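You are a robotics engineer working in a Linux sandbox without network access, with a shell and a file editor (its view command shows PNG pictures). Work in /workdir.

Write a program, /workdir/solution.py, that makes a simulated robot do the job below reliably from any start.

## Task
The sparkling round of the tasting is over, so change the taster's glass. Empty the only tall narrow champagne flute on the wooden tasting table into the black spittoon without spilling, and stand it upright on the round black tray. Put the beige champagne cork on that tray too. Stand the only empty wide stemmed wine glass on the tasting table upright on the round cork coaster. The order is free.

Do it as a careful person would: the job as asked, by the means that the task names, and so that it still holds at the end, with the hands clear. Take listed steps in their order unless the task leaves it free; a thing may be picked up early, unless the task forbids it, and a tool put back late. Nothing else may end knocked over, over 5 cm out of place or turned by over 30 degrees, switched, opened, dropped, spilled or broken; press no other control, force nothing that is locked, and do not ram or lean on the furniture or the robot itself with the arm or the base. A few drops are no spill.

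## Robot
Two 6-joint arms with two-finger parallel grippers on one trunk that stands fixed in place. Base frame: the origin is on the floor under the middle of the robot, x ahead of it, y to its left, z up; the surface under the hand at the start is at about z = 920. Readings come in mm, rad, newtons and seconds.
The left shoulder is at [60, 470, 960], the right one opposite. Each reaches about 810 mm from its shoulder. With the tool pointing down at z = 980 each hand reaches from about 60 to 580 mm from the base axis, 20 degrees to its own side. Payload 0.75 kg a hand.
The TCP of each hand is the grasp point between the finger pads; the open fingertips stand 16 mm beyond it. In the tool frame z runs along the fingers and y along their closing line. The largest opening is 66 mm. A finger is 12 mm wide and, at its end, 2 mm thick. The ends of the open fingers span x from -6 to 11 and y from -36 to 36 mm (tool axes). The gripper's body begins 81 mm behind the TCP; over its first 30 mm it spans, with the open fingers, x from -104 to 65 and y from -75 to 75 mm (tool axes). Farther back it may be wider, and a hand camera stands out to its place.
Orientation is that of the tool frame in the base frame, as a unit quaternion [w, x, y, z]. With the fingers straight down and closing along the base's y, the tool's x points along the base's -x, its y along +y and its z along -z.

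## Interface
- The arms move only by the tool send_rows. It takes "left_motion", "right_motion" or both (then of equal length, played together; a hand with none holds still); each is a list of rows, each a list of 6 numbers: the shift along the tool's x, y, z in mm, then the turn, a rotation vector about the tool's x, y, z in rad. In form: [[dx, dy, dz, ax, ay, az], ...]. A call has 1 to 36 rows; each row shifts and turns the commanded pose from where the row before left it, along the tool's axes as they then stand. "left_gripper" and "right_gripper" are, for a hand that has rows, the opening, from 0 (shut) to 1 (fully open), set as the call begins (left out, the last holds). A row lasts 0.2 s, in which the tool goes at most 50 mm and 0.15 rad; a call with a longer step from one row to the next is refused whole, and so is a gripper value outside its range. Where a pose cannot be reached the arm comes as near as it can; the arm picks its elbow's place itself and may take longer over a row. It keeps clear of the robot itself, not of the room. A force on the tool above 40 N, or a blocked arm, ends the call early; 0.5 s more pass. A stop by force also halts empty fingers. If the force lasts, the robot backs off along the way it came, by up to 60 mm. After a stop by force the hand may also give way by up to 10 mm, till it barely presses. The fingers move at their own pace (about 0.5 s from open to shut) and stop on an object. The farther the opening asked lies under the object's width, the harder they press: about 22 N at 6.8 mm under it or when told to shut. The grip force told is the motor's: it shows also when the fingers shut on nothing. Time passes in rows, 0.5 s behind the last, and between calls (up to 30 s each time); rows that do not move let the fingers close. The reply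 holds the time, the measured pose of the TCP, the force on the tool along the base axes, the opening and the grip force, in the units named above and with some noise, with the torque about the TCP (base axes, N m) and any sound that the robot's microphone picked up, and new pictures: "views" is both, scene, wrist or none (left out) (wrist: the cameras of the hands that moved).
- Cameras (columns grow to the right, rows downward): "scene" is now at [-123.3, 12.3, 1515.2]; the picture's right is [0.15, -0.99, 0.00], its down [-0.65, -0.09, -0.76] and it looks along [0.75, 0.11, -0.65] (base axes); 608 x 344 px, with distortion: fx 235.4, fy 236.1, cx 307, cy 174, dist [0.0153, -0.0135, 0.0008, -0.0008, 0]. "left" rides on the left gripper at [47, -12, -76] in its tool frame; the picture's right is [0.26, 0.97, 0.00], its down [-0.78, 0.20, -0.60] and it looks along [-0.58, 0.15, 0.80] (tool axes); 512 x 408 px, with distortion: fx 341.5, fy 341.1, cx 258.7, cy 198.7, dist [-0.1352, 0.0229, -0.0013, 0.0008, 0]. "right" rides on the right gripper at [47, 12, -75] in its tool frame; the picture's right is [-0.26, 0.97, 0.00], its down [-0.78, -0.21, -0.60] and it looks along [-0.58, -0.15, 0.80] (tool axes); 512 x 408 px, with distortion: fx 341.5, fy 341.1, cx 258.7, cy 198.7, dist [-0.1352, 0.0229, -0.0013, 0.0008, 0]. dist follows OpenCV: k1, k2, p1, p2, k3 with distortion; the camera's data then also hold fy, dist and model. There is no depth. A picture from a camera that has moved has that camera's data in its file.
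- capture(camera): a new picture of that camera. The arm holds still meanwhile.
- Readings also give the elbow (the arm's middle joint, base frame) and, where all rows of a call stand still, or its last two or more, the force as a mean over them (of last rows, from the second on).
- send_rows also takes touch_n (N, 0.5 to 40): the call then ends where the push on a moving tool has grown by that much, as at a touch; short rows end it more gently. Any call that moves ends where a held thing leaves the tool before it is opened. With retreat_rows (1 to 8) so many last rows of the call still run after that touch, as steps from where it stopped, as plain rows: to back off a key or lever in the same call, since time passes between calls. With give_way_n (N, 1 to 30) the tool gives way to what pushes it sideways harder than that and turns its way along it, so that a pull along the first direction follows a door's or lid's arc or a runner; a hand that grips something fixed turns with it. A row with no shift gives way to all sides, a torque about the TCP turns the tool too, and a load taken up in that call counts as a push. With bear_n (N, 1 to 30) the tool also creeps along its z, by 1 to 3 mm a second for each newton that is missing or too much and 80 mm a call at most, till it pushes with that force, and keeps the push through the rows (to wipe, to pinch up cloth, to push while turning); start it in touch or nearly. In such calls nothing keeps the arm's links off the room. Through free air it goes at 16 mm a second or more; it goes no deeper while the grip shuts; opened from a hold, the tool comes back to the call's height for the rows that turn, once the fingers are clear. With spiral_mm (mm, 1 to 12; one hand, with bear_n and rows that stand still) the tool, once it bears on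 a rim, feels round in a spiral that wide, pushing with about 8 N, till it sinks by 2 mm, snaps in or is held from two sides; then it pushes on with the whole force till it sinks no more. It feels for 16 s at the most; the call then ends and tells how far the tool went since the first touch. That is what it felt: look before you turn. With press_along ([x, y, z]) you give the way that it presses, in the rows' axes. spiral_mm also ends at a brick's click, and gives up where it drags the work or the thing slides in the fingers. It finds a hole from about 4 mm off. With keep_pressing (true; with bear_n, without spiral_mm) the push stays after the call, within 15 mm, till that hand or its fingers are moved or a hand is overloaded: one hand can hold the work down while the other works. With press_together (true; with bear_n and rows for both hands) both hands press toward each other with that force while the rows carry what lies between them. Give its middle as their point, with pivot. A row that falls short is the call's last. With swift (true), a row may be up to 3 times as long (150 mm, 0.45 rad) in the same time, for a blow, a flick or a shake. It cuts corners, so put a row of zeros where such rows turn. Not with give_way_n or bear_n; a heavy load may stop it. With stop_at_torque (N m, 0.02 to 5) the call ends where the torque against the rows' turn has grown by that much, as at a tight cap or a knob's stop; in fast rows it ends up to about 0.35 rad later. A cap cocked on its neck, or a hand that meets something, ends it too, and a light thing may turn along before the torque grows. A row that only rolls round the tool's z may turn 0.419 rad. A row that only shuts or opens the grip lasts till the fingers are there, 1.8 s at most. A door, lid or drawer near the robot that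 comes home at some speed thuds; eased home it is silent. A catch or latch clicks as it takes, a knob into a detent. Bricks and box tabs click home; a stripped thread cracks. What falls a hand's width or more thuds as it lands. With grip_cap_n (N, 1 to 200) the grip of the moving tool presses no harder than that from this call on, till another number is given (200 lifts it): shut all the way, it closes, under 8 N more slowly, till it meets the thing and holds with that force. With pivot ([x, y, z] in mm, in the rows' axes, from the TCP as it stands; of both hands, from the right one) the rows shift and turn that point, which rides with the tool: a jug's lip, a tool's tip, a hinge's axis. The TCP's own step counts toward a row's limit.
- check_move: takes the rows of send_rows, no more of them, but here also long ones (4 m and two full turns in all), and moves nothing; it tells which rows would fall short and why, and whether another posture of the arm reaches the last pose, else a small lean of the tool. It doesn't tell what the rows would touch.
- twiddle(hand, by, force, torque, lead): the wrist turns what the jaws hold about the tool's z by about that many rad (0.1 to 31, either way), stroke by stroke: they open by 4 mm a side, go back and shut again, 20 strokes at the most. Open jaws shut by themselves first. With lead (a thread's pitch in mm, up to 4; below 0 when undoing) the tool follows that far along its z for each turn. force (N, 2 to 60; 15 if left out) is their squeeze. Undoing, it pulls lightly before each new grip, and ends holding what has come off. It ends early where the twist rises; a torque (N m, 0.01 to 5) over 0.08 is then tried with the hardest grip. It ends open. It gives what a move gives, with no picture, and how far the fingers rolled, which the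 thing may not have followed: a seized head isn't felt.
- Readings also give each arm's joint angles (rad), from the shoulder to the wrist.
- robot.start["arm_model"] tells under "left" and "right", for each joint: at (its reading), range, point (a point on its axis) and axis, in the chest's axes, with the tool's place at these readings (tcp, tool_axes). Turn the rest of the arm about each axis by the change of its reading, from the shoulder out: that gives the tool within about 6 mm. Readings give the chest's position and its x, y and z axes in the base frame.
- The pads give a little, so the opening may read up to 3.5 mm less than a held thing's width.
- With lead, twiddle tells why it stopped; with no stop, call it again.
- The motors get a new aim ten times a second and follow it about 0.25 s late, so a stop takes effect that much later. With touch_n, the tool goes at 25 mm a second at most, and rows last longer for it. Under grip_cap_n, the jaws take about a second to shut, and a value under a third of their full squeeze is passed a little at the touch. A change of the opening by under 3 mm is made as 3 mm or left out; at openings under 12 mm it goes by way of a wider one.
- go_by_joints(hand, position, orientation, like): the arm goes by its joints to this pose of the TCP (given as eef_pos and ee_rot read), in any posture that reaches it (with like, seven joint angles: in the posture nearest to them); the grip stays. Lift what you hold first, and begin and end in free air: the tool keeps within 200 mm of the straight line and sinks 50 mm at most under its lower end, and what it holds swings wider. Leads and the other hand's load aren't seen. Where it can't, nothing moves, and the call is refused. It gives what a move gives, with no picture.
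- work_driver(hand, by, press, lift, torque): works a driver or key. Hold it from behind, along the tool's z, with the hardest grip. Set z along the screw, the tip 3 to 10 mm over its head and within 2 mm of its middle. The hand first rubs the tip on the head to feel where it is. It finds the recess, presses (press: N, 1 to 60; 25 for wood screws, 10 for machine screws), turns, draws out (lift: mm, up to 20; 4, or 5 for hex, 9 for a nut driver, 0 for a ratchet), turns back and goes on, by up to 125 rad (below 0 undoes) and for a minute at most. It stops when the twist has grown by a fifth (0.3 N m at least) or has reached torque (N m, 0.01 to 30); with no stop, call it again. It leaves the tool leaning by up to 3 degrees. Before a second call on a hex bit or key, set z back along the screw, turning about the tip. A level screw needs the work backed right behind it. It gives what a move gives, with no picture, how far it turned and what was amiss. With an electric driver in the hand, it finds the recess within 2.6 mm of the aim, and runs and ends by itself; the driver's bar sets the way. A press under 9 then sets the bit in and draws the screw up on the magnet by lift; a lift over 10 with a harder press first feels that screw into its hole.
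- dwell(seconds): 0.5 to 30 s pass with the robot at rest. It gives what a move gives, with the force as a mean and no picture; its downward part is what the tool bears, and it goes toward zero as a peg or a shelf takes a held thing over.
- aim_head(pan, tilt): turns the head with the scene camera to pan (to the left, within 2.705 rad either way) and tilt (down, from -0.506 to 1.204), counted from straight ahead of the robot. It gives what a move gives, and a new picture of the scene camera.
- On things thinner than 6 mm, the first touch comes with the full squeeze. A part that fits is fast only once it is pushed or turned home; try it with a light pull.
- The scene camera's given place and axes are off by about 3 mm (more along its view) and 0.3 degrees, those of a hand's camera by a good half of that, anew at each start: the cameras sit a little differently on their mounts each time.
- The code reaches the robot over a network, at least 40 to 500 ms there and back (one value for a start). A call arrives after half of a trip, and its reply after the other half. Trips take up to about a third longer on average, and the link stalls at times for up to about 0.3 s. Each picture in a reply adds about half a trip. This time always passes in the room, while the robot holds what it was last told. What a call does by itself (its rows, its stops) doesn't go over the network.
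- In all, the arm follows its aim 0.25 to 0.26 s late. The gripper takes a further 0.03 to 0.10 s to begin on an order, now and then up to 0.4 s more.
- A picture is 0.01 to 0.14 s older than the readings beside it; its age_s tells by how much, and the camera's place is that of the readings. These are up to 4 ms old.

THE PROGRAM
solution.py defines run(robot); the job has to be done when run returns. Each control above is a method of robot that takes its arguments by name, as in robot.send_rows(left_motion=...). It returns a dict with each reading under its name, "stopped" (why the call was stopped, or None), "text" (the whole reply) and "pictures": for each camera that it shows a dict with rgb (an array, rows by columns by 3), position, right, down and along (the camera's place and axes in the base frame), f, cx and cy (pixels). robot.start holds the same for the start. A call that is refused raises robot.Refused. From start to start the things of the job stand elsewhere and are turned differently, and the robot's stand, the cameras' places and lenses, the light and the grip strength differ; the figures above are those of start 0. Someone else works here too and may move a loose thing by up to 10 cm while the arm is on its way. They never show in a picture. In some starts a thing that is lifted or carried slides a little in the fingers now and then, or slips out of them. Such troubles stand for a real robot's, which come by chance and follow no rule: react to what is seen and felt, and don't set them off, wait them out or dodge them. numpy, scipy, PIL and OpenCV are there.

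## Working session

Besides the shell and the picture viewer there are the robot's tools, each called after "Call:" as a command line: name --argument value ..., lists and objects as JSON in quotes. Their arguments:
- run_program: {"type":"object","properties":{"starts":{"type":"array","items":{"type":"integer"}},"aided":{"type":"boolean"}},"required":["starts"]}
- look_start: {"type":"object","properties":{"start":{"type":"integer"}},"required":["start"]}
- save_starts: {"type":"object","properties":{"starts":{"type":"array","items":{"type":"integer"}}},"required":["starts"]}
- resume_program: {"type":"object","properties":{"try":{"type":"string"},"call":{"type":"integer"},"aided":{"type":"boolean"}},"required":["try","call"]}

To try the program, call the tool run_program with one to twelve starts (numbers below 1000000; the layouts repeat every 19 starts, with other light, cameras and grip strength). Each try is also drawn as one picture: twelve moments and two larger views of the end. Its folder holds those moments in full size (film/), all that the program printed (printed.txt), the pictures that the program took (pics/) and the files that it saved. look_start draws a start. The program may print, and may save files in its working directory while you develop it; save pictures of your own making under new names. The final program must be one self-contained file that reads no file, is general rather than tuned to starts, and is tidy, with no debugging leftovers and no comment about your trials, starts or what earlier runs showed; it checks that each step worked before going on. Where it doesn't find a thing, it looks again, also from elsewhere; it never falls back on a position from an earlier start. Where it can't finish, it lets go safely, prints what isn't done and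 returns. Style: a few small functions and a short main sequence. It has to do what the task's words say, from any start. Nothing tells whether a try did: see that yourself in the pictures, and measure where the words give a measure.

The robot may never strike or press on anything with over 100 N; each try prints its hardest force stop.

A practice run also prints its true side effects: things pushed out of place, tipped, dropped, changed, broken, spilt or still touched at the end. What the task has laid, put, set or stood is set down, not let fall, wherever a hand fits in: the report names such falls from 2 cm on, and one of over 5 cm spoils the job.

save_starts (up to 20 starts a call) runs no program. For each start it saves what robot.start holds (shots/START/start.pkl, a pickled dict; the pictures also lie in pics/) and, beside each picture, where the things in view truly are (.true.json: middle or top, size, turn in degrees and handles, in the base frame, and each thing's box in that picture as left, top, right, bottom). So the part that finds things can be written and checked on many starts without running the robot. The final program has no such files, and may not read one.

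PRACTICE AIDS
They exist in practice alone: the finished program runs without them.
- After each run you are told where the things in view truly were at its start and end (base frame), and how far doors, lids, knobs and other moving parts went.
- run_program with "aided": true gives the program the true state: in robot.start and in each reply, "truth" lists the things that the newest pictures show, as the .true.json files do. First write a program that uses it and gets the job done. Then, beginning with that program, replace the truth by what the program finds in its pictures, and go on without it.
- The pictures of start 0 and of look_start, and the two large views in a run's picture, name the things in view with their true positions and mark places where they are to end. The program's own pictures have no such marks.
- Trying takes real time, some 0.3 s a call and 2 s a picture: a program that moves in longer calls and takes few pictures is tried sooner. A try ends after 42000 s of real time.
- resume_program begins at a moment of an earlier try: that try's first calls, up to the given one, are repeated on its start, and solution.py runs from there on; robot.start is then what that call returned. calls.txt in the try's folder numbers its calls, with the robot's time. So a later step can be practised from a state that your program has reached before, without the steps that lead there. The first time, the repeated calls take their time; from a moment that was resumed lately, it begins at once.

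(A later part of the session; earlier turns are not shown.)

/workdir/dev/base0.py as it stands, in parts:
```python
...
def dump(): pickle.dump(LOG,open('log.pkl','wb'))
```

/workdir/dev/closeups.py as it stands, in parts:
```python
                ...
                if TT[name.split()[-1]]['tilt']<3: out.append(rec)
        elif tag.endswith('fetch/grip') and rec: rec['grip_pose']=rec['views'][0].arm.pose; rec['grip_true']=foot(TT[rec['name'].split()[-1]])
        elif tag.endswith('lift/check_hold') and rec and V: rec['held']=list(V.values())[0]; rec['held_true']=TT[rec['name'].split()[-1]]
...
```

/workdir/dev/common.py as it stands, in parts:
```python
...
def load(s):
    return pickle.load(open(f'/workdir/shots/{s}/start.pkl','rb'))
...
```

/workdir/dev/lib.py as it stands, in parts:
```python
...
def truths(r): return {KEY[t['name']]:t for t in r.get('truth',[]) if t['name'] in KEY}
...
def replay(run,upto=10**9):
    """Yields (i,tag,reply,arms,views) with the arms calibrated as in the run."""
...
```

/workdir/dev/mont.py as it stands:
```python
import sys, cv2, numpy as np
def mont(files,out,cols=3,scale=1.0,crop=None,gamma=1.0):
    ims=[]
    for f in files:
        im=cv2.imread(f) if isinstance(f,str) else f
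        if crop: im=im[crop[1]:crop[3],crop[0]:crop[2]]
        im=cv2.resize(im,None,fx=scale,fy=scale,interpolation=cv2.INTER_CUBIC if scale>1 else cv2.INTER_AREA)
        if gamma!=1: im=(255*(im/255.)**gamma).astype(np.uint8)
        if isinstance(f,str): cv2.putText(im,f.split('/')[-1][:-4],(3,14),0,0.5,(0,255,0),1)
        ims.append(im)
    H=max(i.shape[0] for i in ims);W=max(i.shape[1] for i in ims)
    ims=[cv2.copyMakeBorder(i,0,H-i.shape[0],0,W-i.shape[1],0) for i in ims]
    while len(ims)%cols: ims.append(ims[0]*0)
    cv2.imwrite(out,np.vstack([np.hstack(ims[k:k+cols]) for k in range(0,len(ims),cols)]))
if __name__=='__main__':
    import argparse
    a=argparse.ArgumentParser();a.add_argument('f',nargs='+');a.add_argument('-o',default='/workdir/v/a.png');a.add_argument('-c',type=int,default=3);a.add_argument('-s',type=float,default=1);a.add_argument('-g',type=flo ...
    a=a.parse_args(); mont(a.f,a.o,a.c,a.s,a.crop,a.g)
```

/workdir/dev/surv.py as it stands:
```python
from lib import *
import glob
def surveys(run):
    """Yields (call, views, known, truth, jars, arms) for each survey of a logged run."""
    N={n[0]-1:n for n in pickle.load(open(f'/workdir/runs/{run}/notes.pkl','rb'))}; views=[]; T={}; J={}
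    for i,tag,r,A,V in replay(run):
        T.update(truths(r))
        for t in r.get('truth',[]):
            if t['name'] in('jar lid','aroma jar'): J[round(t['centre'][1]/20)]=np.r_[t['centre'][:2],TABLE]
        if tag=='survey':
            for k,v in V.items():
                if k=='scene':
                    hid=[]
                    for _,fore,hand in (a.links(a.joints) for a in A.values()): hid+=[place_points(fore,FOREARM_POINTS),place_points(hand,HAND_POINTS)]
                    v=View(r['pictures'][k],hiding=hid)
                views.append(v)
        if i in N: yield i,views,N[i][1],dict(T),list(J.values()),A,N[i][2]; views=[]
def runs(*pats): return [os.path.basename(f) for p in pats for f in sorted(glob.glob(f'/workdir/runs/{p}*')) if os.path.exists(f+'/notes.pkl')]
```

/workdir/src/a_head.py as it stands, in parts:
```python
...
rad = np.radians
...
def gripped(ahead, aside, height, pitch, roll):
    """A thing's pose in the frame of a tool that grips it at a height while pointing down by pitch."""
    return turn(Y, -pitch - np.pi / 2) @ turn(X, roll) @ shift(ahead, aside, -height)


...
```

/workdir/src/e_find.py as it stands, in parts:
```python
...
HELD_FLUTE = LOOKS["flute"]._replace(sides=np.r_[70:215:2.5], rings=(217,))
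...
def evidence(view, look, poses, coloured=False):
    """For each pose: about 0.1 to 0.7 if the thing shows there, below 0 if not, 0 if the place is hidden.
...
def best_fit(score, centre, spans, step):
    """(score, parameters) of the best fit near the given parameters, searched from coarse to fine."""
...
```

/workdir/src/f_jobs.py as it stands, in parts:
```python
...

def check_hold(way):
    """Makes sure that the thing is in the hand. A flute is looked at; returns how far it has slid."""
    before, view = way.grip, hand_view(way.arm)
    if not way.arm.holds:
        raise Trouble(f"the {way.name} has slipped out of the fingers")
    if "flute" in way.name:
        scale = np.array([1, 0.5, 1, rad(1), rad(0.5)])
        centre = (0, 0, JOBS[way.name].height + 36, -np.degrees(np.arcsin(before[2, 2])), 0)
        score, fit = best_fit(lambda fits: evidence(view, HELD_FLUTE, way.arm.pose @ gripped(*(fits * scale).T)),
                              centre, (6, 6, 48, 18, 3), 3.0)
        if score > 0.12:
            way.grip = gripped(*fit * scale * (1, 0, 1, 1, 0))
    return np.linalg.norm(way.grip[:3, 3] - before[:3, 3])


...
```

View /workdir/v/a.png

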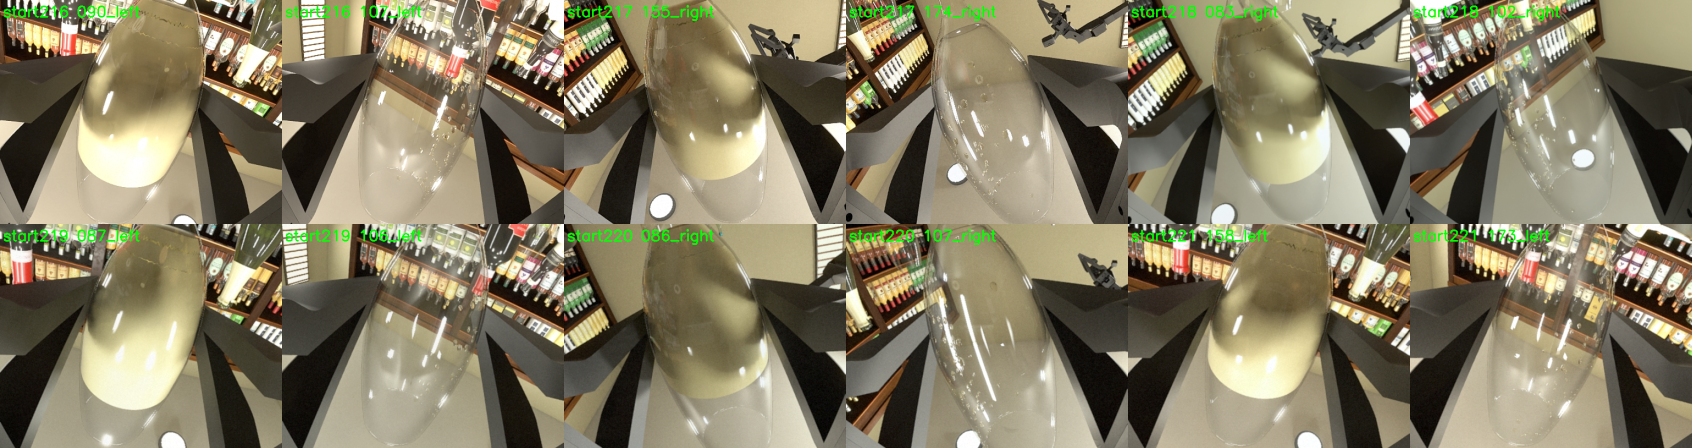

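Call:
run_program --starts '[204,207,13,18]' --aided true

```text
start 204: the program ran to its end; ended at 746 s after 245 calls; force stops 0; side effects: none; picture: runs/029_start204/film.png
truly, at the start (base frame, mm): champagne flute middle [445.0, 149.0, 1028.0], turned -165.0 degrees; spittoon middle [633.0, 177.0, 1003.0], turned 5.0 degrees; round tray middle [573.0, -96.0, 932.0], turned -82.0 degrees; champagne cork middle [320.0, 94.0, 944.0], turned -6.0 degrees; white wine glass middle [452.0, 413.0, 1026.0], turned -65.0 degrees; coaster middle [314.0, 300.0, 923.0], turned -178.0 degrees; jar lid middle [560.0, 436.0, 981.0], turned -87.0 degrees; jar lid middle [564.0, 514.0, 981.0], turned -94.0 degrees; jar lid middle [562.0, 358.0, 981.0], turned -96.0 degrees; aroma jar middle [560.0, 436.0, 952.0], turned -87.0 degrees; jar lid middle [566.0, 592.0, 981.0], turned -92.0 degrees; aroma jar middle [564.0, 514.0, 952.0], turned -94.0 degrees; aroma jar middle [562.0, 358.0, 952.0], turned -96.0 degrees; tumbler middle [570.0, -580.0, 966.0], turned -90.0 degrees; dark chocolate middle [559.0, -354.0, 933.0], turned -157.0 degrees; aroma jar middle [566.0, 592.0, 952.0], turned -92.0 degrees
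truly, at the end (base frame, mm): champagne flute middle [567.0, -68.0, 1032.0], turned -175.0 degrees; spittoon middle [633.0, 177.0, 1003.0], turned 5.0 degrees; round tray middle [573.0, -96.0, 932.0], turned -82.0 degrees; champagne cork middle [535.0, -154.0, 948.0], turned -62.0 degrees; white wine glass middle [317.0, 302.0, 1032.0], turned -87.0 degrees; coaster middle [315.0, 299.0, 923.0], turned -178.0 degrees; jar lid middle [560.0, 436.0, 981.0], turned -87.0 degrees; jar lid middle [564.0, 514.0, 981.0], turned -94.0 degrees; jar lid middle [562.0, 358.0, 981.0], turned -96.0 degrees; jar lid middle [566.0, 592.0, 981.0], turned -92.0 degrees; aroma jar middle [560.0, 436.0, 952.0], turned -87.0 degrees; aroma jar middle [564.0, 514.0, 952.0], turned -94.0 degrees; tumbler middle [570.0, -580.0, 966.0], turned -90.0 degrees; aroma jar middle [562.0, 358.0, 952.0], turned -96.0 degrees; aroma jar middle [566.0, 592.0, 952.0], turned -92.0 degrees; jar lid middle [564.0, 670.0, 981.0], turned -101.0 degrees
truly, parts that move: left table drawer slides from 0 (shut) to 340 (open) mm: 0 at the start, 0 to 0 on the way, 0 at the end; right table drawer slides from 0 (shut) to 340 (open) mm: 0 at the start, 0 to 0 on the way, 0 at the end
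S48 j3 glass[ 4. -5.] todo full flute glass cork
  H 61 full flute l [-7. -5.  5.] t 1 w 51.7 d 11
  H 63 full flute l [-7. -5. -0.] t 3 w 51.7 d 4
  H 76 flute l [-11.  -3.  -2.] t 3 w 50.8 d 4
S124 j4 glass[ 4. -5.] todo glass cork
  H 135 glass l [-1. -7.  4.] t 0 w 7.3 d 0
  H 137 glass l [-3. -6.  2.] t 1 w 7.3 d 0
S183 j3 flute[-5.  2.] todo cork
S246 j3 flute[-5.  2.] todo
Not done: nothing - not found: nothing
calls 246 cpu 202

start 207: the program ran to its end; ended at 943 s after 342 calls; force stops 0; side effects: spilled 126 ml or g; something was spilt; picture: runs/029_start207/film.png
truly, at the start (base frame, mm): champagne flute middle [389.0, 155.0, 1028.0], turned -158.0 degrees; spittoon middle [584.0, 261.0, 1003.0], turned 4.0 degrees; round tray middle [469.0, -65.0, 932.0], turned -95.0 degrees; champagne cork middle [282.0, 150.0, 944.0], turned -52.0 degrees; white wine glass middle [419.0, 312.0, 1026.0], turned 161.0 degrees; coaster middle [285.0, 290.0, 923.0], turned -162.0 degrees; jar lid middle [519.0, 461.0, 981.0], turned -87.0 degrees; jar lid middle [523.0, 539.0, 981.0], turned -94.0 degrees; jar lid middle [521.0, 383.0, 981.0], turned -96.0 degrees; aroma jar middle [519.0, 461.0, 952.0], turned -87.0 degrees; aroma jar middle [523.0, 539.0, 952.0], turned -94.0 degrees; aroma jar middle [521.0, 383.0, 952.0], turned -96.0 degrees; jar lid middle [525.0, 617.0, 981.0], turned -92.0 degrees; aroma jar middle [525.0, 617.0, 952.0], turned -92.0 degrees; dark chocolate middle [518.0, -329.0, 933.0], turned -157.0 degrees; dark chocolate middle [548.0, -341.0, 933.0], turned -66.0 degrees
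truly, at the end (base frame, mm): champagne flute middle [540.0, -23.0, 1032.0], turned 52.0 degrees; spittoon middle [584.0, 261.0, 1003.0], turned 4.0 degrees; round tray middle [469.0, -65.0, 932.0], turned -95.0 degrees; champagne cork middle [460.0, -64.0, 948.0], turned -50.0 degrees; white wine glass middle [283.0, 289.0, 1032.0], turned 157.0 degrees; coaster middle [286.0, 290.0, 923.0], turned -162.0 degrees; jar lid middle [519.0, 461.0, 981.0], turned -87.0 degrees; jar lid middle [523.0, 539.0, 981.0], turned -94.0 degrees; jar lid middle [521.0, 383.0, 981.0], turned -96.0 degrees; aroma jar middle [519.0, 461.0, 952.0], turned -87.0 degrees; jar lid middle [525.0, 617.0, 981.0], turned -92.0 degrees; aroma jar middle [523.0, 539.0, 952.0], turned -94.0 degrees; aroma jar middle [521.0, 383.0, 952.0], turned -96.0 degrees; aroma jar middle [525.0, 617.0, 952.0], turned -92.0 degrees; dark chocolate middle [518.0, -329.0, 933.0], turned -157.0 degrees; jar lid middle [523.0, 695.0, 981.0], turned -101.0 degrees
truly, parts that move: right table drawer slides from 0 (shut) to 340 (open) mm: 0 at the start, 0 to 0 on the way, 0 at the end; left table drawer slides from 0 (shut) to 340 (open) mm: 0 at the start, 0 to 0 on the way, 0 at the end
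S48 j3 tray[-8. -1.] coaster[-8. -2.] spittoon[-10.  -1.] full flute[-7. -1.] glass[-7. -2.] cork[-8.  0.] todo full flute glass cork
S110 j3 tray[-8. -1.] coaster[-8. -2.] spittoon[-9. -2.] full flute[-8. -1.] glass[-7. -1.] cork[-8. -2.] todo full flute glass
  H 129 full flute l [-21.   1.  16.] t 1 w 54.0 d 25
  H 132 full flute l [-25.   3.  12.] t 13 w 54.0 d 3
Trouble: the full flute has slipped in the fingers
S178 j3 tray[-9. -1.] coaster[-7. -2.] spittoon[-10.  -1.] glass[-7. -2.] toppled flute[358. 179. 950.] h164 true [359.0, 181.0, 950.0] cork[-8. -2.] todo toppled flute glass
Trouble: the left arm stopped: stopped in row 7 (left hand): the held thing left the tool; the commanded pose is now the measured one
S214 j3 tray[-8. -1.] coaster[-7. -2.] spittoon[-9. -2.] glass[-6. -2.] toppled flute[334. 192. 950.] h164 true [341.0, 191.0, 950.0] cork[-8. -2.] todo toppled flute glass
  H 229 flute l [-6. -3.  3.] t 2 w 48.2 d 16
  H 232 flute l [-7. -3. -8.] t 3 w 44.8 d 0
S282 j3 tray[-8. -1.] coaster[-7. -2.] spittoon[-10.  -1.] glass[-8. -1.] flute[-7. -0.] cork[-8. -2.] todo glass
S343 j3 tray[-8. -1.] coaster[-6. -2.] spittoon[-9. -1.] glass[-8. -1.] flute[-7. -0.] cork[-8. -2.] todo
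Not done: nothing - not found: nothing
calls 343 cpu 471

start 13: the program ran to its end; ended at 777 s after 248 calls; force stops 0; side effects: none; picture: runs/029_start13/film.png
truly, at the start (base frame, mm): champagne flute middle [321.0, -26.0, 1028.0], turned 11.0 degrees; spittoon middle [534.0, 53.0, 1003.0], turned 139.0 degrees; round tray middle [473.0, -241.0, 932.0], turned -90.0 degrees; champagne cork middle [288.0, -176.0, 944.0], turned 151.0 degrees; white wine glass middle [382.0, 249.0, 1026.0], turned 145.0 degrees; coaster middle [320.0, 97.0, 923.0], turned -162.0 degrees; jar lid middle [564.0, 514.0, 981.0], turned -101.0 degrees; jar lid middle [566.0, 436.0, 981.0], turned -92.0 degrees; jar lid middle [564.0, 358.0, 981.0], turned -94.0 degrees; aroma jar middle [564.0, 514.0, 952.0], turned -101.0 degrees; aroma jar middle [566.0, 436.0, 952.0], turned -92.0 degrees; dark chocolate middle [559.0, -510.0, 933.0], turned -157.0 degrees; dark chocolate middle [571.0, -480.0, 933.0], turned 109.0 degrees; aroma jar middle [564.0, 358.0, 952.0], turned -94.0 degrees; small dish middle [580.0, -501.0, 930.0], turned -90.0 degrees; jar lid middle [560.0, 280.0, 981.0], turned -87.0 degrees
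truly, at the end (base frame, mm): champagne flute middle [450.0, -264.0, 1032.0], turned -39.0 degrees; spittoon middle [534.0, 53.0, 1003.0], turned 140.0 degrees; round tray middle [473.0, -241.0, 932.0], turned -90.0 degrees; champagne cork middle [433.0, -171.0, 948.0], turned 103.0 degrees; white wine glass middle [326.0, 93.0, 1032.0], turned 131.0 degrees; coaster middle [320.0, 97.0, 923.0], turned -162.0 degrees; jar lid middle [566.0, 436.0, 981.0], turned -92.0 degrees; jar lid middle [564.0, 514.0, 981.0], turned -101.0 degrees; jar lid middle [564.0, 358.0, 981.0], turned -94.0 degrees; aroma jar middle [566.0, 436.0, 952.0], turned -92.0 degrees; aroma jar middle [564.0, 514.0, 952.0], turned -101.0 degrees; aroma jar middle [564.0, 358.0, 952.0], turned -94.0 degrees; jar lid middle [560.0, 280.0, 981.0], turned -87.0 degrees; dark chocolate middle [559.0, -510.0, 933.0], turned -157.0 degrees; dark chocolate middle [571.0, -480.0, 933.0], turned 109.0 degrees; small dish middle [580.0, -501.0, 930.0], turned -90.0 degrees
truly, parts that move: right table drawer slides from 0 (shut) to 340 (open) mm: 0 at the start, 0 to 0 on the way, 0 at the end; left table drawer slides from 0 (shut) to 340 (open) mm: 0 at the start, 0 to 0 on the way, 0 at the end
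S48 j5 tray[ 7. -2.] spittoon[ 5. -6.] full flute[8. 2.] cork[ 6. -3.] todo full flute glass cork
  H 60 full flute r [11. -7.  3.] t 1 w 53.5 d 7
  H 62 full flute r [ 10. -13.   6.] t 3 w 51.8 d 12
  H 79 flute r [  8. -10.   3.] t 3 w 48.8 d 5
S124 j5 tray[ 6. -3.] spittoon[ 4. -4.] flute[ 8. -3.] cork[ 6. -3.] todo glass cork
S184 j5 tray[ 6. -3.] spittoon[ 4. -6.] flute[ 8. -3.] cork[ 6. -2.] todo cork
  H 197 cork r [12. -7. -6.] t 1 w 26.1 d 0
  H 199 cork r [10. -8. -6.] t 1 w 26.1 d 0
S249 j5 tray[ 7. -2.] spittoon[ 4. -6.] flute[ 8. -2.] cork[ 6. -3.] todo
Not done: nothing - not found: nothing
calls 249 cpu 143

start 18: the program ran to its end; ended at 704 s after 247 calls; force stops 0; side effects: none; picture: runs/029_start18/film.png
truly, at the start (base frame, mm): champagne flute middle [440.0, -124.0, 1028.0], turned 154.0 degrees; spittoon middle [622.0, -128.0, 1003.0], turned -73.0 degrees; round tray middle [526.0, -392.0, 932.0], turned 179.0 degrees; champagne cork middle [270.0, -129.0, 944.0], turned 79.0 degrees; white wine glass middle [429.0, 106.0, 1026.0], turned -40.0 degrees; coaster middle [289.0, 21.0, 923.0], turned -162.0 degrees; jar lid middle [564.0, 387.0, 981.0], turned -101.0 degrees; aroma jar middle [564.0, 387.0, 952.0], turned -101.0 degrees; jar lid middle [566.0, 309.0, 981.0], turned -92.0 degrees; aroma jar middle [566.0, 309.0, 952.0], turned -92.0 degrees; dark chocolate middle [571.0, -607.0, 933.0], turned 109.0 degrees; dark chocolate middle [559.0, -637.0, 933.0], turned -157.0 degrees; small dish middle [580.0, -628.0, 930.0], turned -90.0 degrees; jar lid middle [564.0, 231.0, 981.0], turned -94.0 degrees; right table drawer middle [464.0, -528.0, 799.0], slid to 0.0 (shut 0.0, open 340.0); dark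 chocolate middle [601.0, -619.0, 933.0], turned 23.0 degrees
truly, at the end (base frame, mm): champagne flute middle [501.0, -410.0, 1032.0], turned 145.0 degrees; spittoon middle [622.0, -128.0, 1003.0], turned -73.0 degrees; round tray middle [526.0, -392.0, 932.0], turned 179.0 degrees; champagne cork middle [481.0, -316.0, 948.0], turned -7.0 degrees; white wine glass middle [295.0, 20.0, 1032.0], turned -52.0 degrees; coaster middle [290.0, 20.0, 923.0], turned -163.0 degrees; jar lid middle [564.0, 387.0, 981.0], turned -101.0 degrees; jar lid middle [566.0, 309.0, 981.0], turned -92.0 degrees; aroma jar middle [564.0, 387.0, 952.0], turned -101.0 degrees; aroma jar middle [566.0, 309.0, 952.0], turned -92.0 degrees; dark chocolate middle [571.0, -607.0, 933.0], turned 109.0 degrees; jar lid middle [564.0, 231.0, 981.0], turned -94.0 degrees; dark chocolate middle [559.0, -637.0, 933.0], turned -157.0 degrees; small dish middle [580.0, -628.0, 930.0], turned -90.0 degrees; dark chocolate middle [601.0, -619.0, 933.0], turned 23.0 degrees; dark chocolate middle [589.0, -649.0, 933.0], turned -66.0 degrees
truly, parts that move: right table drawer slides from 0 (shut) to 340 (open) mm: 0 at the start, 0 to 0 on the way, 0 at the end; left table drawer slides from 0 (shut) to 340 (open) mm: 0 at the start, 0 to 0 on the way, 0 at the end
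S48 j5 tray[-6. -1.] spittoon[-8. -6.] cork[-4. -3.] todo full flute glass cork
  H 62 full flute r [ -1. -10.  10.] t 1 w 53.6 d 13
  H 64 full flute r [  1. -10.   8.] t 4 w 53.6 d 4
  H 80 flute r [ -3. -12.   8.] t 3 w 52.6 d 11
S126 j5 tray[-6. -1.] spittoon[-6. -4.] flute[-6. -2.] cork[-4. -3.] todo glass cork
  H 141 glass l [-8.  1. 34.] t 0 w 7.1 d 0
  H 143 glass l [-9.  2. 34.] t 1 w 7.1 d 0
S184 j5 tray[-6. -1.] flute[-5. -2.] cork[-4. -4.] todo cork
  H 202 cork r [ -0. -11.   2.] t 1 w 28.6 d 0
S248 j5 spittoon[-8. -6.] flute[-6. -2.] cork[-5. -3.] todo
Not done: nothing - not found: nothing
calls 248 cpu 146
```

```bash
cd /workdir/dev; cat > held.py <<'E'
from surv import *
out=[]
for run in runs(*sys.argv[2:]):
    TT={}; g0=None
    for i,tag,r,A,V in replay(run):
        TT.update(truths(r))
        if tag.endswith('fetch/grip') and 'flute' in tag and 'toppled' not in tag:
            h=[k for k in A if 2<A[k].width<62]
            if h: g0=dict(pose=A[h[0]].pose,true=dict(TT['flute']),w=A[h[0]].width)
        elif 'toppled' in tag or 'survey' in tag: g0=None
        if 'flute' in tag and tag.endswith('check_hold') and V and g0 and 'flute' in truths(r):
            v=list(V.values())[0]; a=v.arm
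            if not a.holds: continue
            import copy; v.arm=copy.copy(a); v.arm.robot=None
            out.append(dict(run=run,i=i,tag=tag,view=v,pose=a.pose,w=a.width,true=TT['flute'],g0=g0))
pickle.dump(out,open(sys.argv[1],'wb')); print(len(out))
E
python3 held.py /tmp/h1.pkl 017 018 019 021 022 & python3 held.py /tmp/h2.pkl 023 025 026 029; wait
cat > held2.py <<'E'
from lib import *
R=pickle.load(open('/tmp/h1.pkl','rb'))+pickle.load(open('/tmp/h2.pkl','rb'))
def true_h(r):
    g=r['g0']; h0=g['pose'][2,3]-(g['true']['centre'][2]-108.5)   # as believed at the grasp
    return r['pose'][2,3]-(r['true']['centre'][2]-108.5), h0
def pitch(P): return np.degrees(np.arcsin(-P[2,2]))
scale=np.array([1,0.5,1,rad(1),rad(0.5)])
def fit(r,look=None,p0=None):
    v=r['view']; p0=pitch(r['g0']['pose']) if p0 is None else p0
    return best_fit(lambda f: evidence(v,look or HELD_FLUTE,r['pose']@gripped(*(f*scale).T)),(0,0,164,p0,0),(6,6,48,18,3),3.0)
if __name__=='__main__':
  np.set_printoptions(precision=1,suppress=True,linewidth=200)
  for r in R:
    s,f=fit(r); h,h0=true_h(r); r['fit']=f
    print(r['run'][:3],r['run'][9:],r['i'],r['tag'][:10],f"h {h:.0f}/{h0:.0f} w {r['w']} p {pitch(r['pose']):.0f}/{pitch(r['g0']['pose']):.0f} t{r['true']['tilt']} | {s:.2f}",f[[0,2,3]])
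E
python3 held2.py
```

```text
52
70
017 0 57 full flute h 129/130 w 52.4 p 11/10 t1 | 0.22 [ -0.8 125.4   7. ]
017 0 59 full flute h 127/130 w 52.4 p 7/10 t4 | 0.26 [ -3.4 123.5   6.2]
017 0 72 flute carr h 129/130 w 52.2 p 7/10 t4 | 0.21 [ -3.4 123.9   6.6]
017 102 56 full flute h 134/134 w 53.9 p 3/2 t1 | 0.25 [ -1.9 126.1  -0.7]
017 102 58 full flute h 134/134 w 53.9 p -1/2 t3 | 0.24 [ -0.4 129.1   0.8]
017 102 71 flute carr h 133/134 w 53.0 p 3/2 t0 | 0.23 [ -5.2 126.9  -0.3]
017 108 122 full flute h 133/133 w 53.6 p 3/1 t1 | 0.30 [  0.  126.9  -1.8]
017 108 125 full flute h 133/133 w 53.6 p -2/1 t4 | 0.32 [ -0.4 126.5  -1.8]
017 108 141 flute carr h 133/133 w 53.4 p -2/1 t4 | 0.27 [ -0.4 125.8  -2.2]
018 1 56 full flute h 128/128 w 52.7 p 3/2 t1 | 0.25 [ -0.4 125.    0.7]
018 1 58 full flute h 129/128 w 52.7 p 3/2 t0 | 0.24 [ -1.5 125.8  -0.4]
018 1 69 flute carr h 113/128 w 45.6 p 0/2 t2 | 0.20 [ -6.  113.4  -0. ]
018 10 76 full flute h 128/129 w 52.5 p 2/2 t0 | 0.22 [ -1.5 124.6  -1.2]
018 10 80 full flute h 128/129 w 52.5 p -2/2 t4 | 0.20 [ -1.1 123.5  -0.9]
018 10 95 flute carr h 129/129 w 52.5 p 1/2 t1 | 0.20 [ -1.5 125.8  -0.9]
018 15 55 full flute h 129/127 w 52.6 p 3/3 t1 | 0.21 [ -0.8 125.8   1.1]
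018 15 57 full flute h 127/127 w 52.6 p 1/3 t1 | 0.26 [ -1.5 123.9  -0. ]
018 15 72 flute carr h 126/127 w 52.6 p 1/3 t2 | 0.23 [ -5.2 123.1  -2.3]
018 17 55 full flute h 129/129 w 52.9 p 11/10 t1 | 0.25 [ -2.6 125.    7.3]
018 17 57 full flute h 129/129 w 52.9 p 7/10 t3 | 0.27 [ -1.9 126.5   8. ]
018 17 70 flute carr h 128/129 w 52.7 p 8/10 t2 | 0.23 [ -4.5 124.6   5. ]
018 2 114 full flute h 129/129 w 51.9 p 3/2 t1 | 0.25 [ -1.9 124.2  -1.3]
018 2 118 full flute h 130/129 w 51.9 p 1/2 t1 | 0.25 [ -0.8 124.6   1.3]
018 2 131 flute carr h 130/129 w 51.7 p 1/2 t1 | 0.22 [ -4.5 124.2  -2.5]
018 3 179 full flute h 126/125 w 52.1 p 4/2 t1 | 0.31 [ -2.2 125.   -0.8]
018 3 182 full flute h 126/125 w 52.1 p -2/2 t4 | 0.29 [ -3.4 122.4  -1.9]
018 3 195 flute carr h 125/125 w 51.9 p -0/2 t3 | 0.26 [ -3.8 122.   -1.5]
018 4 54 full flute h 124/125 w 52.4 p 2/2 t0 | 0.24 [ -1.5 124.6  -1.4]
018 4 58 full flute h 126/125 w 52.4 p -1/2 t4 | 0.24 [  0.4 125.8   0.9]
018 4 72 flute carr h 124/125 w 52.0 p 1/2 t1 | 0.24 [ -2.6 123.5  -1.4]
019 6 61 full flute h 124/124 w 51.9 p 3/2 t1 | 0.28 [ -2.6 126.1  -1.4]
019 6 64 full flute h 124/124 w 51.9 p -1/2 t3 | 0.29 [ -2.2 122.4  -2.2]
019 6 83 flute carr h 116/124 w 48.0 p -2/2 t4 | 0.23 [ -3.8 118.2  -0.7]
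019 8 58 full flute h 151/123 w 53.1 p 2/2 t15 | 0.20 [ -8.2 152.4  14.7]
019 8 61 full flute h 151/123 w 53.1 p 15/2 t3 | 0.17 [ -8.2 152.4  15.1]
019 8 116 flute lift h 130/130 w 54.4 p 10/10 t2 | 0.22 [ -1.1 129.5   6.9]
019 8 120 flute carr h 129/130 w 54.4 p 7/10 t3 | 0.25 [ -1.9 126.9   6.9]
019 9 60 full flute h 122/122 w 52.0 p 3/2 t1 | 0.26 [ -1.1 124.2  -2. ]
019 9 63 full flute h 123/122 w 52.0 p -2/2 t4 | 0.25 [ -1.1 124.2  -1.6]
019 9 79 flute carr h 114/122 w 49.0 p -2/2 t6 | 0.18 [ -3.4 118.2  -2. ]
021 10 60 full flute h 129/128 w 52.9 p 3/2 t1 | 0.22 [ -3.8 120.9  -2.3]
021 10 64 full flute h 129/128 w 52.9 p -2/2 t5 | 0.21 [ -1.1 126.1   0.7]
021 10 81 flute carr h 129/128 w 52.5 p 1/2 t2 | 0.21 [ -3.8 126.9  -1.5]
021 11 187 full flute h 128/128 w 53.4 p 3/2 t1 | 0.29 [ -1.9 125.4  -0.9]
021 11 190 full flute h 128/128 w 53.4 p -2/2 t4 | 0.29 [ -2.2 126.1  -0.9]
021 11 207 flute carr h 129/128 w 53.0 p -1/2 t3 | 0.25 [ -1.1 125.8  -0.5]
021 2 128 full flute h 129/128 w 52.6 p 3/2 t1 | 0.25 [  0.  125.8  -0.1]
021 2 132 full flute h 130/128 w 52.6 p -0/2 t3 | 0.25 [ -0.4 126.1   1.1]
021 2 150 flute carr h 130/128 w 52.4 p 1/2 t1 | 0.23 [ -4.1 125.   -2.3]
021 5 129 full flute h 131/132 w 53.6 p 3/2 t2 | 0.24 [ -2.6 125.   -0.8]
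021 5 131 full flute h 132/132 w 53.6 p -2/2 t4 | 0.23 [ -4.1 124.6  -1.6]
021 5 147 flute carr h 129/132 w 52.0 p -1/2 t3 | 0.24 [ -4.9 123.5  -1.6]
021 7 60 full flute h 129/129 w 52.6 p 3/2 t2 | 0.28 [ -1.5 126.9   0.3]
021 7 63 full flute h 130/129 w 52.6 p -0/2 t2 | 0.25 [ -1.9 127.6  -0.1]
021 7 78 flute carr h 129/129 w 52.5 p -0/2 t2 | 0.25 [ -4.5 126.5  -2.7]
021 8 62 full flute h 122/121 w 52.8 p 2/2 t0 | 0.27 [  0.4 126.5  -0.5]
021 8 65 full flute h 121/121 w 52.8 p -2/2 t4 | 0.29 [ -1.9 124.2  -1.7]
021 8 82 flute carr h 113/121 w 48.6 p -2/2 t5 | 0.25 [ -0.4 116.4   1. ]
022 12 111 full flute h 130/129 w 53.0 p 3/2 t1 | 0.25 [ -0.8 127.2   1.4]
022 12 113 full flute h 130/129 w 53.0 p 1/2 t1 | 0.27 [ -3.4 127.2  -1.2]
022 12 126 flute carr h 126/129 w 51.5 p -1/2 t3 | 0.26 [ -6.4 123.5  -2.3]
022 13 164 full flute h 126/126 w 51.2 p 3/2 t2 | 0.31 [  0.  125.   -1.2]
022 13 167 full flute h 126/126 w 51.2 p -1/2 t4 | 0.33 [ -0.8 121.6  -1.9]
022 13 183 flute carr h 124/126 w 49.5 p -3/2 t6 | 0.29 [ -2.6 119.8  -2.7]
022 14 60 full flute h 128/127 w 52.5 p 3/2 t1 | 0.24 [ -2.2 126.1   0.2]
022 14 63 full flute h 122/127 w 50.0 p 0/2 t1 | 0.27 [ -0.8 120.9   0.5]
022 14 80 flute carr h 120/127 w 49.7 p 1/2 t1 | 0.24 [ -4.1 120.5  -1.3]
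022 16 64 full flute h 129/129 w 51.8 p 2/2 t1 | 0.21 [ -1.1 124.2  -1.7]
022 16 68 full flute h 130/129 w 51.8 p -2/2 t4 | 0.20 [ -1.5 124.2  -1. ]
022 16 88 flute carr h 130/129 w 51.8 p -1/2 t3 | 0.20 [ -3.8 123.5  -1.7]
023 1 61 full flute h 129/129 w 52.7 p 3/2 t1 | 0.25 [ -3.  127.2  -0.6]
023 1 63 full flute h 129/129 w 52.7 p 0/2 t2 | 0.24 [ -3.8 126.1  -0.9]
023 1 69 full flute h 129/129 w 52.7 p -1/2 t3 | 0.21 [ -2.2 126.5  -1.3]
023 1 85 flute carr h 127/129 w 51.3 p -1/2 t4 | 0.24 [ -6.4 125.   -1.7]
023 18 60 full flute h 157/135 w 52.4 p 2/2 t2 | 0.24 [ -3.  146.8   0. ]
023 18 63 full flute h 156/135 w 52.4 p 1/2 t3 | 0.23 [ -3.8 146.8  -0.3]
023 18 82 flute carr h 156/135 w 52.2 p 0/2 t3 | 0.18 [ -3.8 149.4   1.2]
023 3 251 full flute h 126/126 w 52.4 p 2/2 t0 | 0.32 [ -1.9 125.4  -1.7]
023 3 253 full flute h 127/126 w 52.4 p -2/2 t4 | 0.30 [ -1.1 125.8  -0.9]
023 3 261 full flute h 126/126 w 52.4 p -1/2 t4 | 0.31 [ -1.5 125.   -1.3]
023 3 277 flute carr h 125/126 w 52.2 p -1/2 t3 | 0.25 [  0.8 123.5  -0.2]
023 4 58 full flute h 130/130 w 54.0 p 2/2 t0 | 0.22 [ -2.6 129.1  -2.2]
023 4 60 full flute h 130/130 w 54.0 p -2/2 t4 | 0.25 [ -0.4 127.2   0.4]
023 4 114 full flute h 134/134 w 52.2 p 2/2 t3 | 0.19 [ -8.6 135.5   0.9]
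023 4 118 full flute h 135/134 w 52.2 p 1/2 t2 | 0.23 [ -8.6 131.4  -0.6]
023 4 135 flute carr h 133/134 w 52.0 p -1/2 t3 | 0.20 [ -8.6 135.1   1.3]
025 207 63 full flute h 134/132 w 52.9 p 3/2 t1 | 0.19 [ -6.4 129.9  -0.5]
025 207 67 full flute h 133/132 w 52.9 p -1/2 t4 | 0.13 [ -8.2 128.8  -4.3]
025 207 85 flute carr h 136/132 w 51.5 p -5/2 t8 | 0.12 [ -6.4 140.8   8.5]
025 207 87 flute carr h 135/132 w 51.5 p 6/2 t2 | 0.13 [ -8.2 134.4   1.3]
026 1 61 full flute h 129/128 w 53.0 p 3/2 t2 | 0.24 [ -1.1 126.1  -0.4]
026 1 63 full flute h 130/128 w 53.0 p -0/2 t2 | 0.22 [ -1.9 126.1  -2.6]
026 1 76 flute carr h 123/128 w 49.6 p -3/2 t4 | 0.25 [ -5.6 122.4  -1.5]
026 13 125 full flute h 134/125 w 54.1 p 3/2 t16 | 0.24 [ -2.2 132.5  16.2]
026 13 128 full flute h 136/125 w 54.1 p 16/2 t4 | 0.22 [ -3.  133.2  14.7]
026 13 183 full flute h 120/122 w 49.2 p 3/2 t1 | 0.32 [ -1.9 119.   -0.2]
026 13 185 full flute h 121/122 w 49.2 p -0/2 t4 | 0.31 [ -2.2 116.8  -0.9]
026 13 202 flute carr h 121/122 w 48.8 p -1/2 t4 | 0.28 [ -3.  118.6  -1.3]
026 6 58 full flute h 122/122 w 51.0 p 3/2 t1 | 0.26 [ -0.8 124.2  -0.3]
026 6 61 full flute h 121/122 w 51.0 p -0/2 t2 | 0.28 [ -1.5 120.9  -1.8]
026 6 75 flute carr h 120/122 w 50.4 p -2/2 t2 | 0.27 [ -0.8 119.   -3.3]
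026 6 121 full flute h 128/127 w 52.4 p 2/2 t0 | 0.28 [ -3.4 127.6  -1.2]
026 6 123 full flute h 127/127 w 52.4 p -1/2 t3 | 0.29 [ -2.6 128.   -0.5]
026 6 139 flute carr h 121/127 w 49.9 p -1/2 t4 | 0.20 [ -3.  123.5   0.7]
026 7 60 full flute h 128/128 w 52.6 p 3/2 t1 | 0.26 [ -1.1 125.    0.1]
026 7 62 full flute h 130/128 w 52.6 p -0/2 t2 | 0.26 [ -1.1 125.   -0.3]
026 7 75 flute carr h 121/128 w 49.0 p -1/2 t3 | 0.23 [ -5.6 118.2  -2.5]
026 7 84 flute put_ h 150/128 w 48.6 p -3/2 t37 | 0.06 [  6.  153.9  17.3]
026 7 208 flute lift h 134/129 w 54.9 p 11/10 t2 | 0.25 [  4.9 134.8  10.4]
026 7 212 flute carr h 134/129 w 54.1 p 11/10 t2 | 0.22 [ -3.4 127.2   6.3]
026 7 214 flute carr h 135/129 w 54.1 p 6/10 t6 | 0.23 [  7.9 113.4   0.3]
029 13 59 full flute h 133/133 w 53.5 p 2/2 t1 | 0.25 [  0.  130.6   0.4]
029 13 61 full flute h 130/133 w 51.8 p 0/2 t3 | 0.32 [ -6.4 124.2  -1.5]
029 13 78 flute carr h 124/133 w 48.8 p -1/2 t3 | 0.27 [ -6.  120.5  -0.8]
029 18 61 full flute h 136/135 w 53.6 p 2/2 t1 | 0.24 [ -1.5 126.1  -2.1]
029 18 63 full flute h 136/135 w 53.6 p -2/2 t4 | 0.29 [  0.  127.6  -1. ]
029 18 79 flute carr h 134/135 w 52.6 p -1/2 t3 | 0.22 [ -3.  125.8  -4.3]
029 204 60 full flute h 126/126 w 51.7 p 3/2 t1 | 0.24 [ -0.8 121.2  -0.6]
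029 204 62 full flute h 125/126 w 51.7 p -1/2 t3 | 0.22 [ -1.1 125.4  -0.6]
029 204 75 flute carr h 124/126 w 50.8 p -1/2 t3 | 0.22 [ -3.  125.4  -1.3]
029 207 128 full flute h 155/131 w 54.0 p 2/2 t1 | 0.13 [  8.6 135.1 -11.7]
029 207 131 full flute h 151/131 w 54.0 p -11/2 t13 | 0.13 [  7.9 141.9 -13.6]
```

```bash
cd /workdir; ls; ls dev; wc -l src/*.py; cat dev/build.sh; diff <(cat src/a_head.py src/b_arm.py src/c_plan.py src/d_view.py src/e_find.py src/f_jobs.py) dev/solution_027.py | head
```

```text
dev
pics
runs
shots
solution.py
src
src_024
src_old
start0
v
aided_jobs.py
ba.py
base0.py
build.sh
calchk.py
calpose.py
calres.py
caltest.py
caltrue.py
closeups.py
common.py
cover.py
emptied.py
exp1.py
fit.py
gl.py
gl2.py
gl3.py
held.py
held2.py
inhand.py
inject.py
inject2.py
lib.py
lines.py
margins.py
mont.py
near.py
old_surv.py
onc.py
own.py
place.py
plantest.py
prof.py
pt2.py
ranges.py
score.py
score2.py
score3.py
servo.py
show.py
solution_024.py
solution_027.py
surv.py
t1.py
t2.py
t3.py
t4.py
t5.py
t6.py
t7.py
t8.py
t9.py
tap.py
top.py
top2.py
top3.py
   96 src/a_head.py
  164 src/b_arm.py
  245 src/c_plan.py
  166 src/d_view.py
  174 src/e_find.py
  182 src/f_jobs.py
 1027 total
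#!/bin/bash
cd /workdir; cat src/a_head.py src/b_arm.py src/c_plan.py src/d_view.py src/e_find.py src/f_jobs.py > solution.py
[ "$1" = tap ] && cat dev/tap.py >> solution.py
python3 -m pyflakes solution.py 2>/dev/null; python3 -c "import ast;ast.parse(open('/workdir/solution.py').read())"; wc -l solution.py
```

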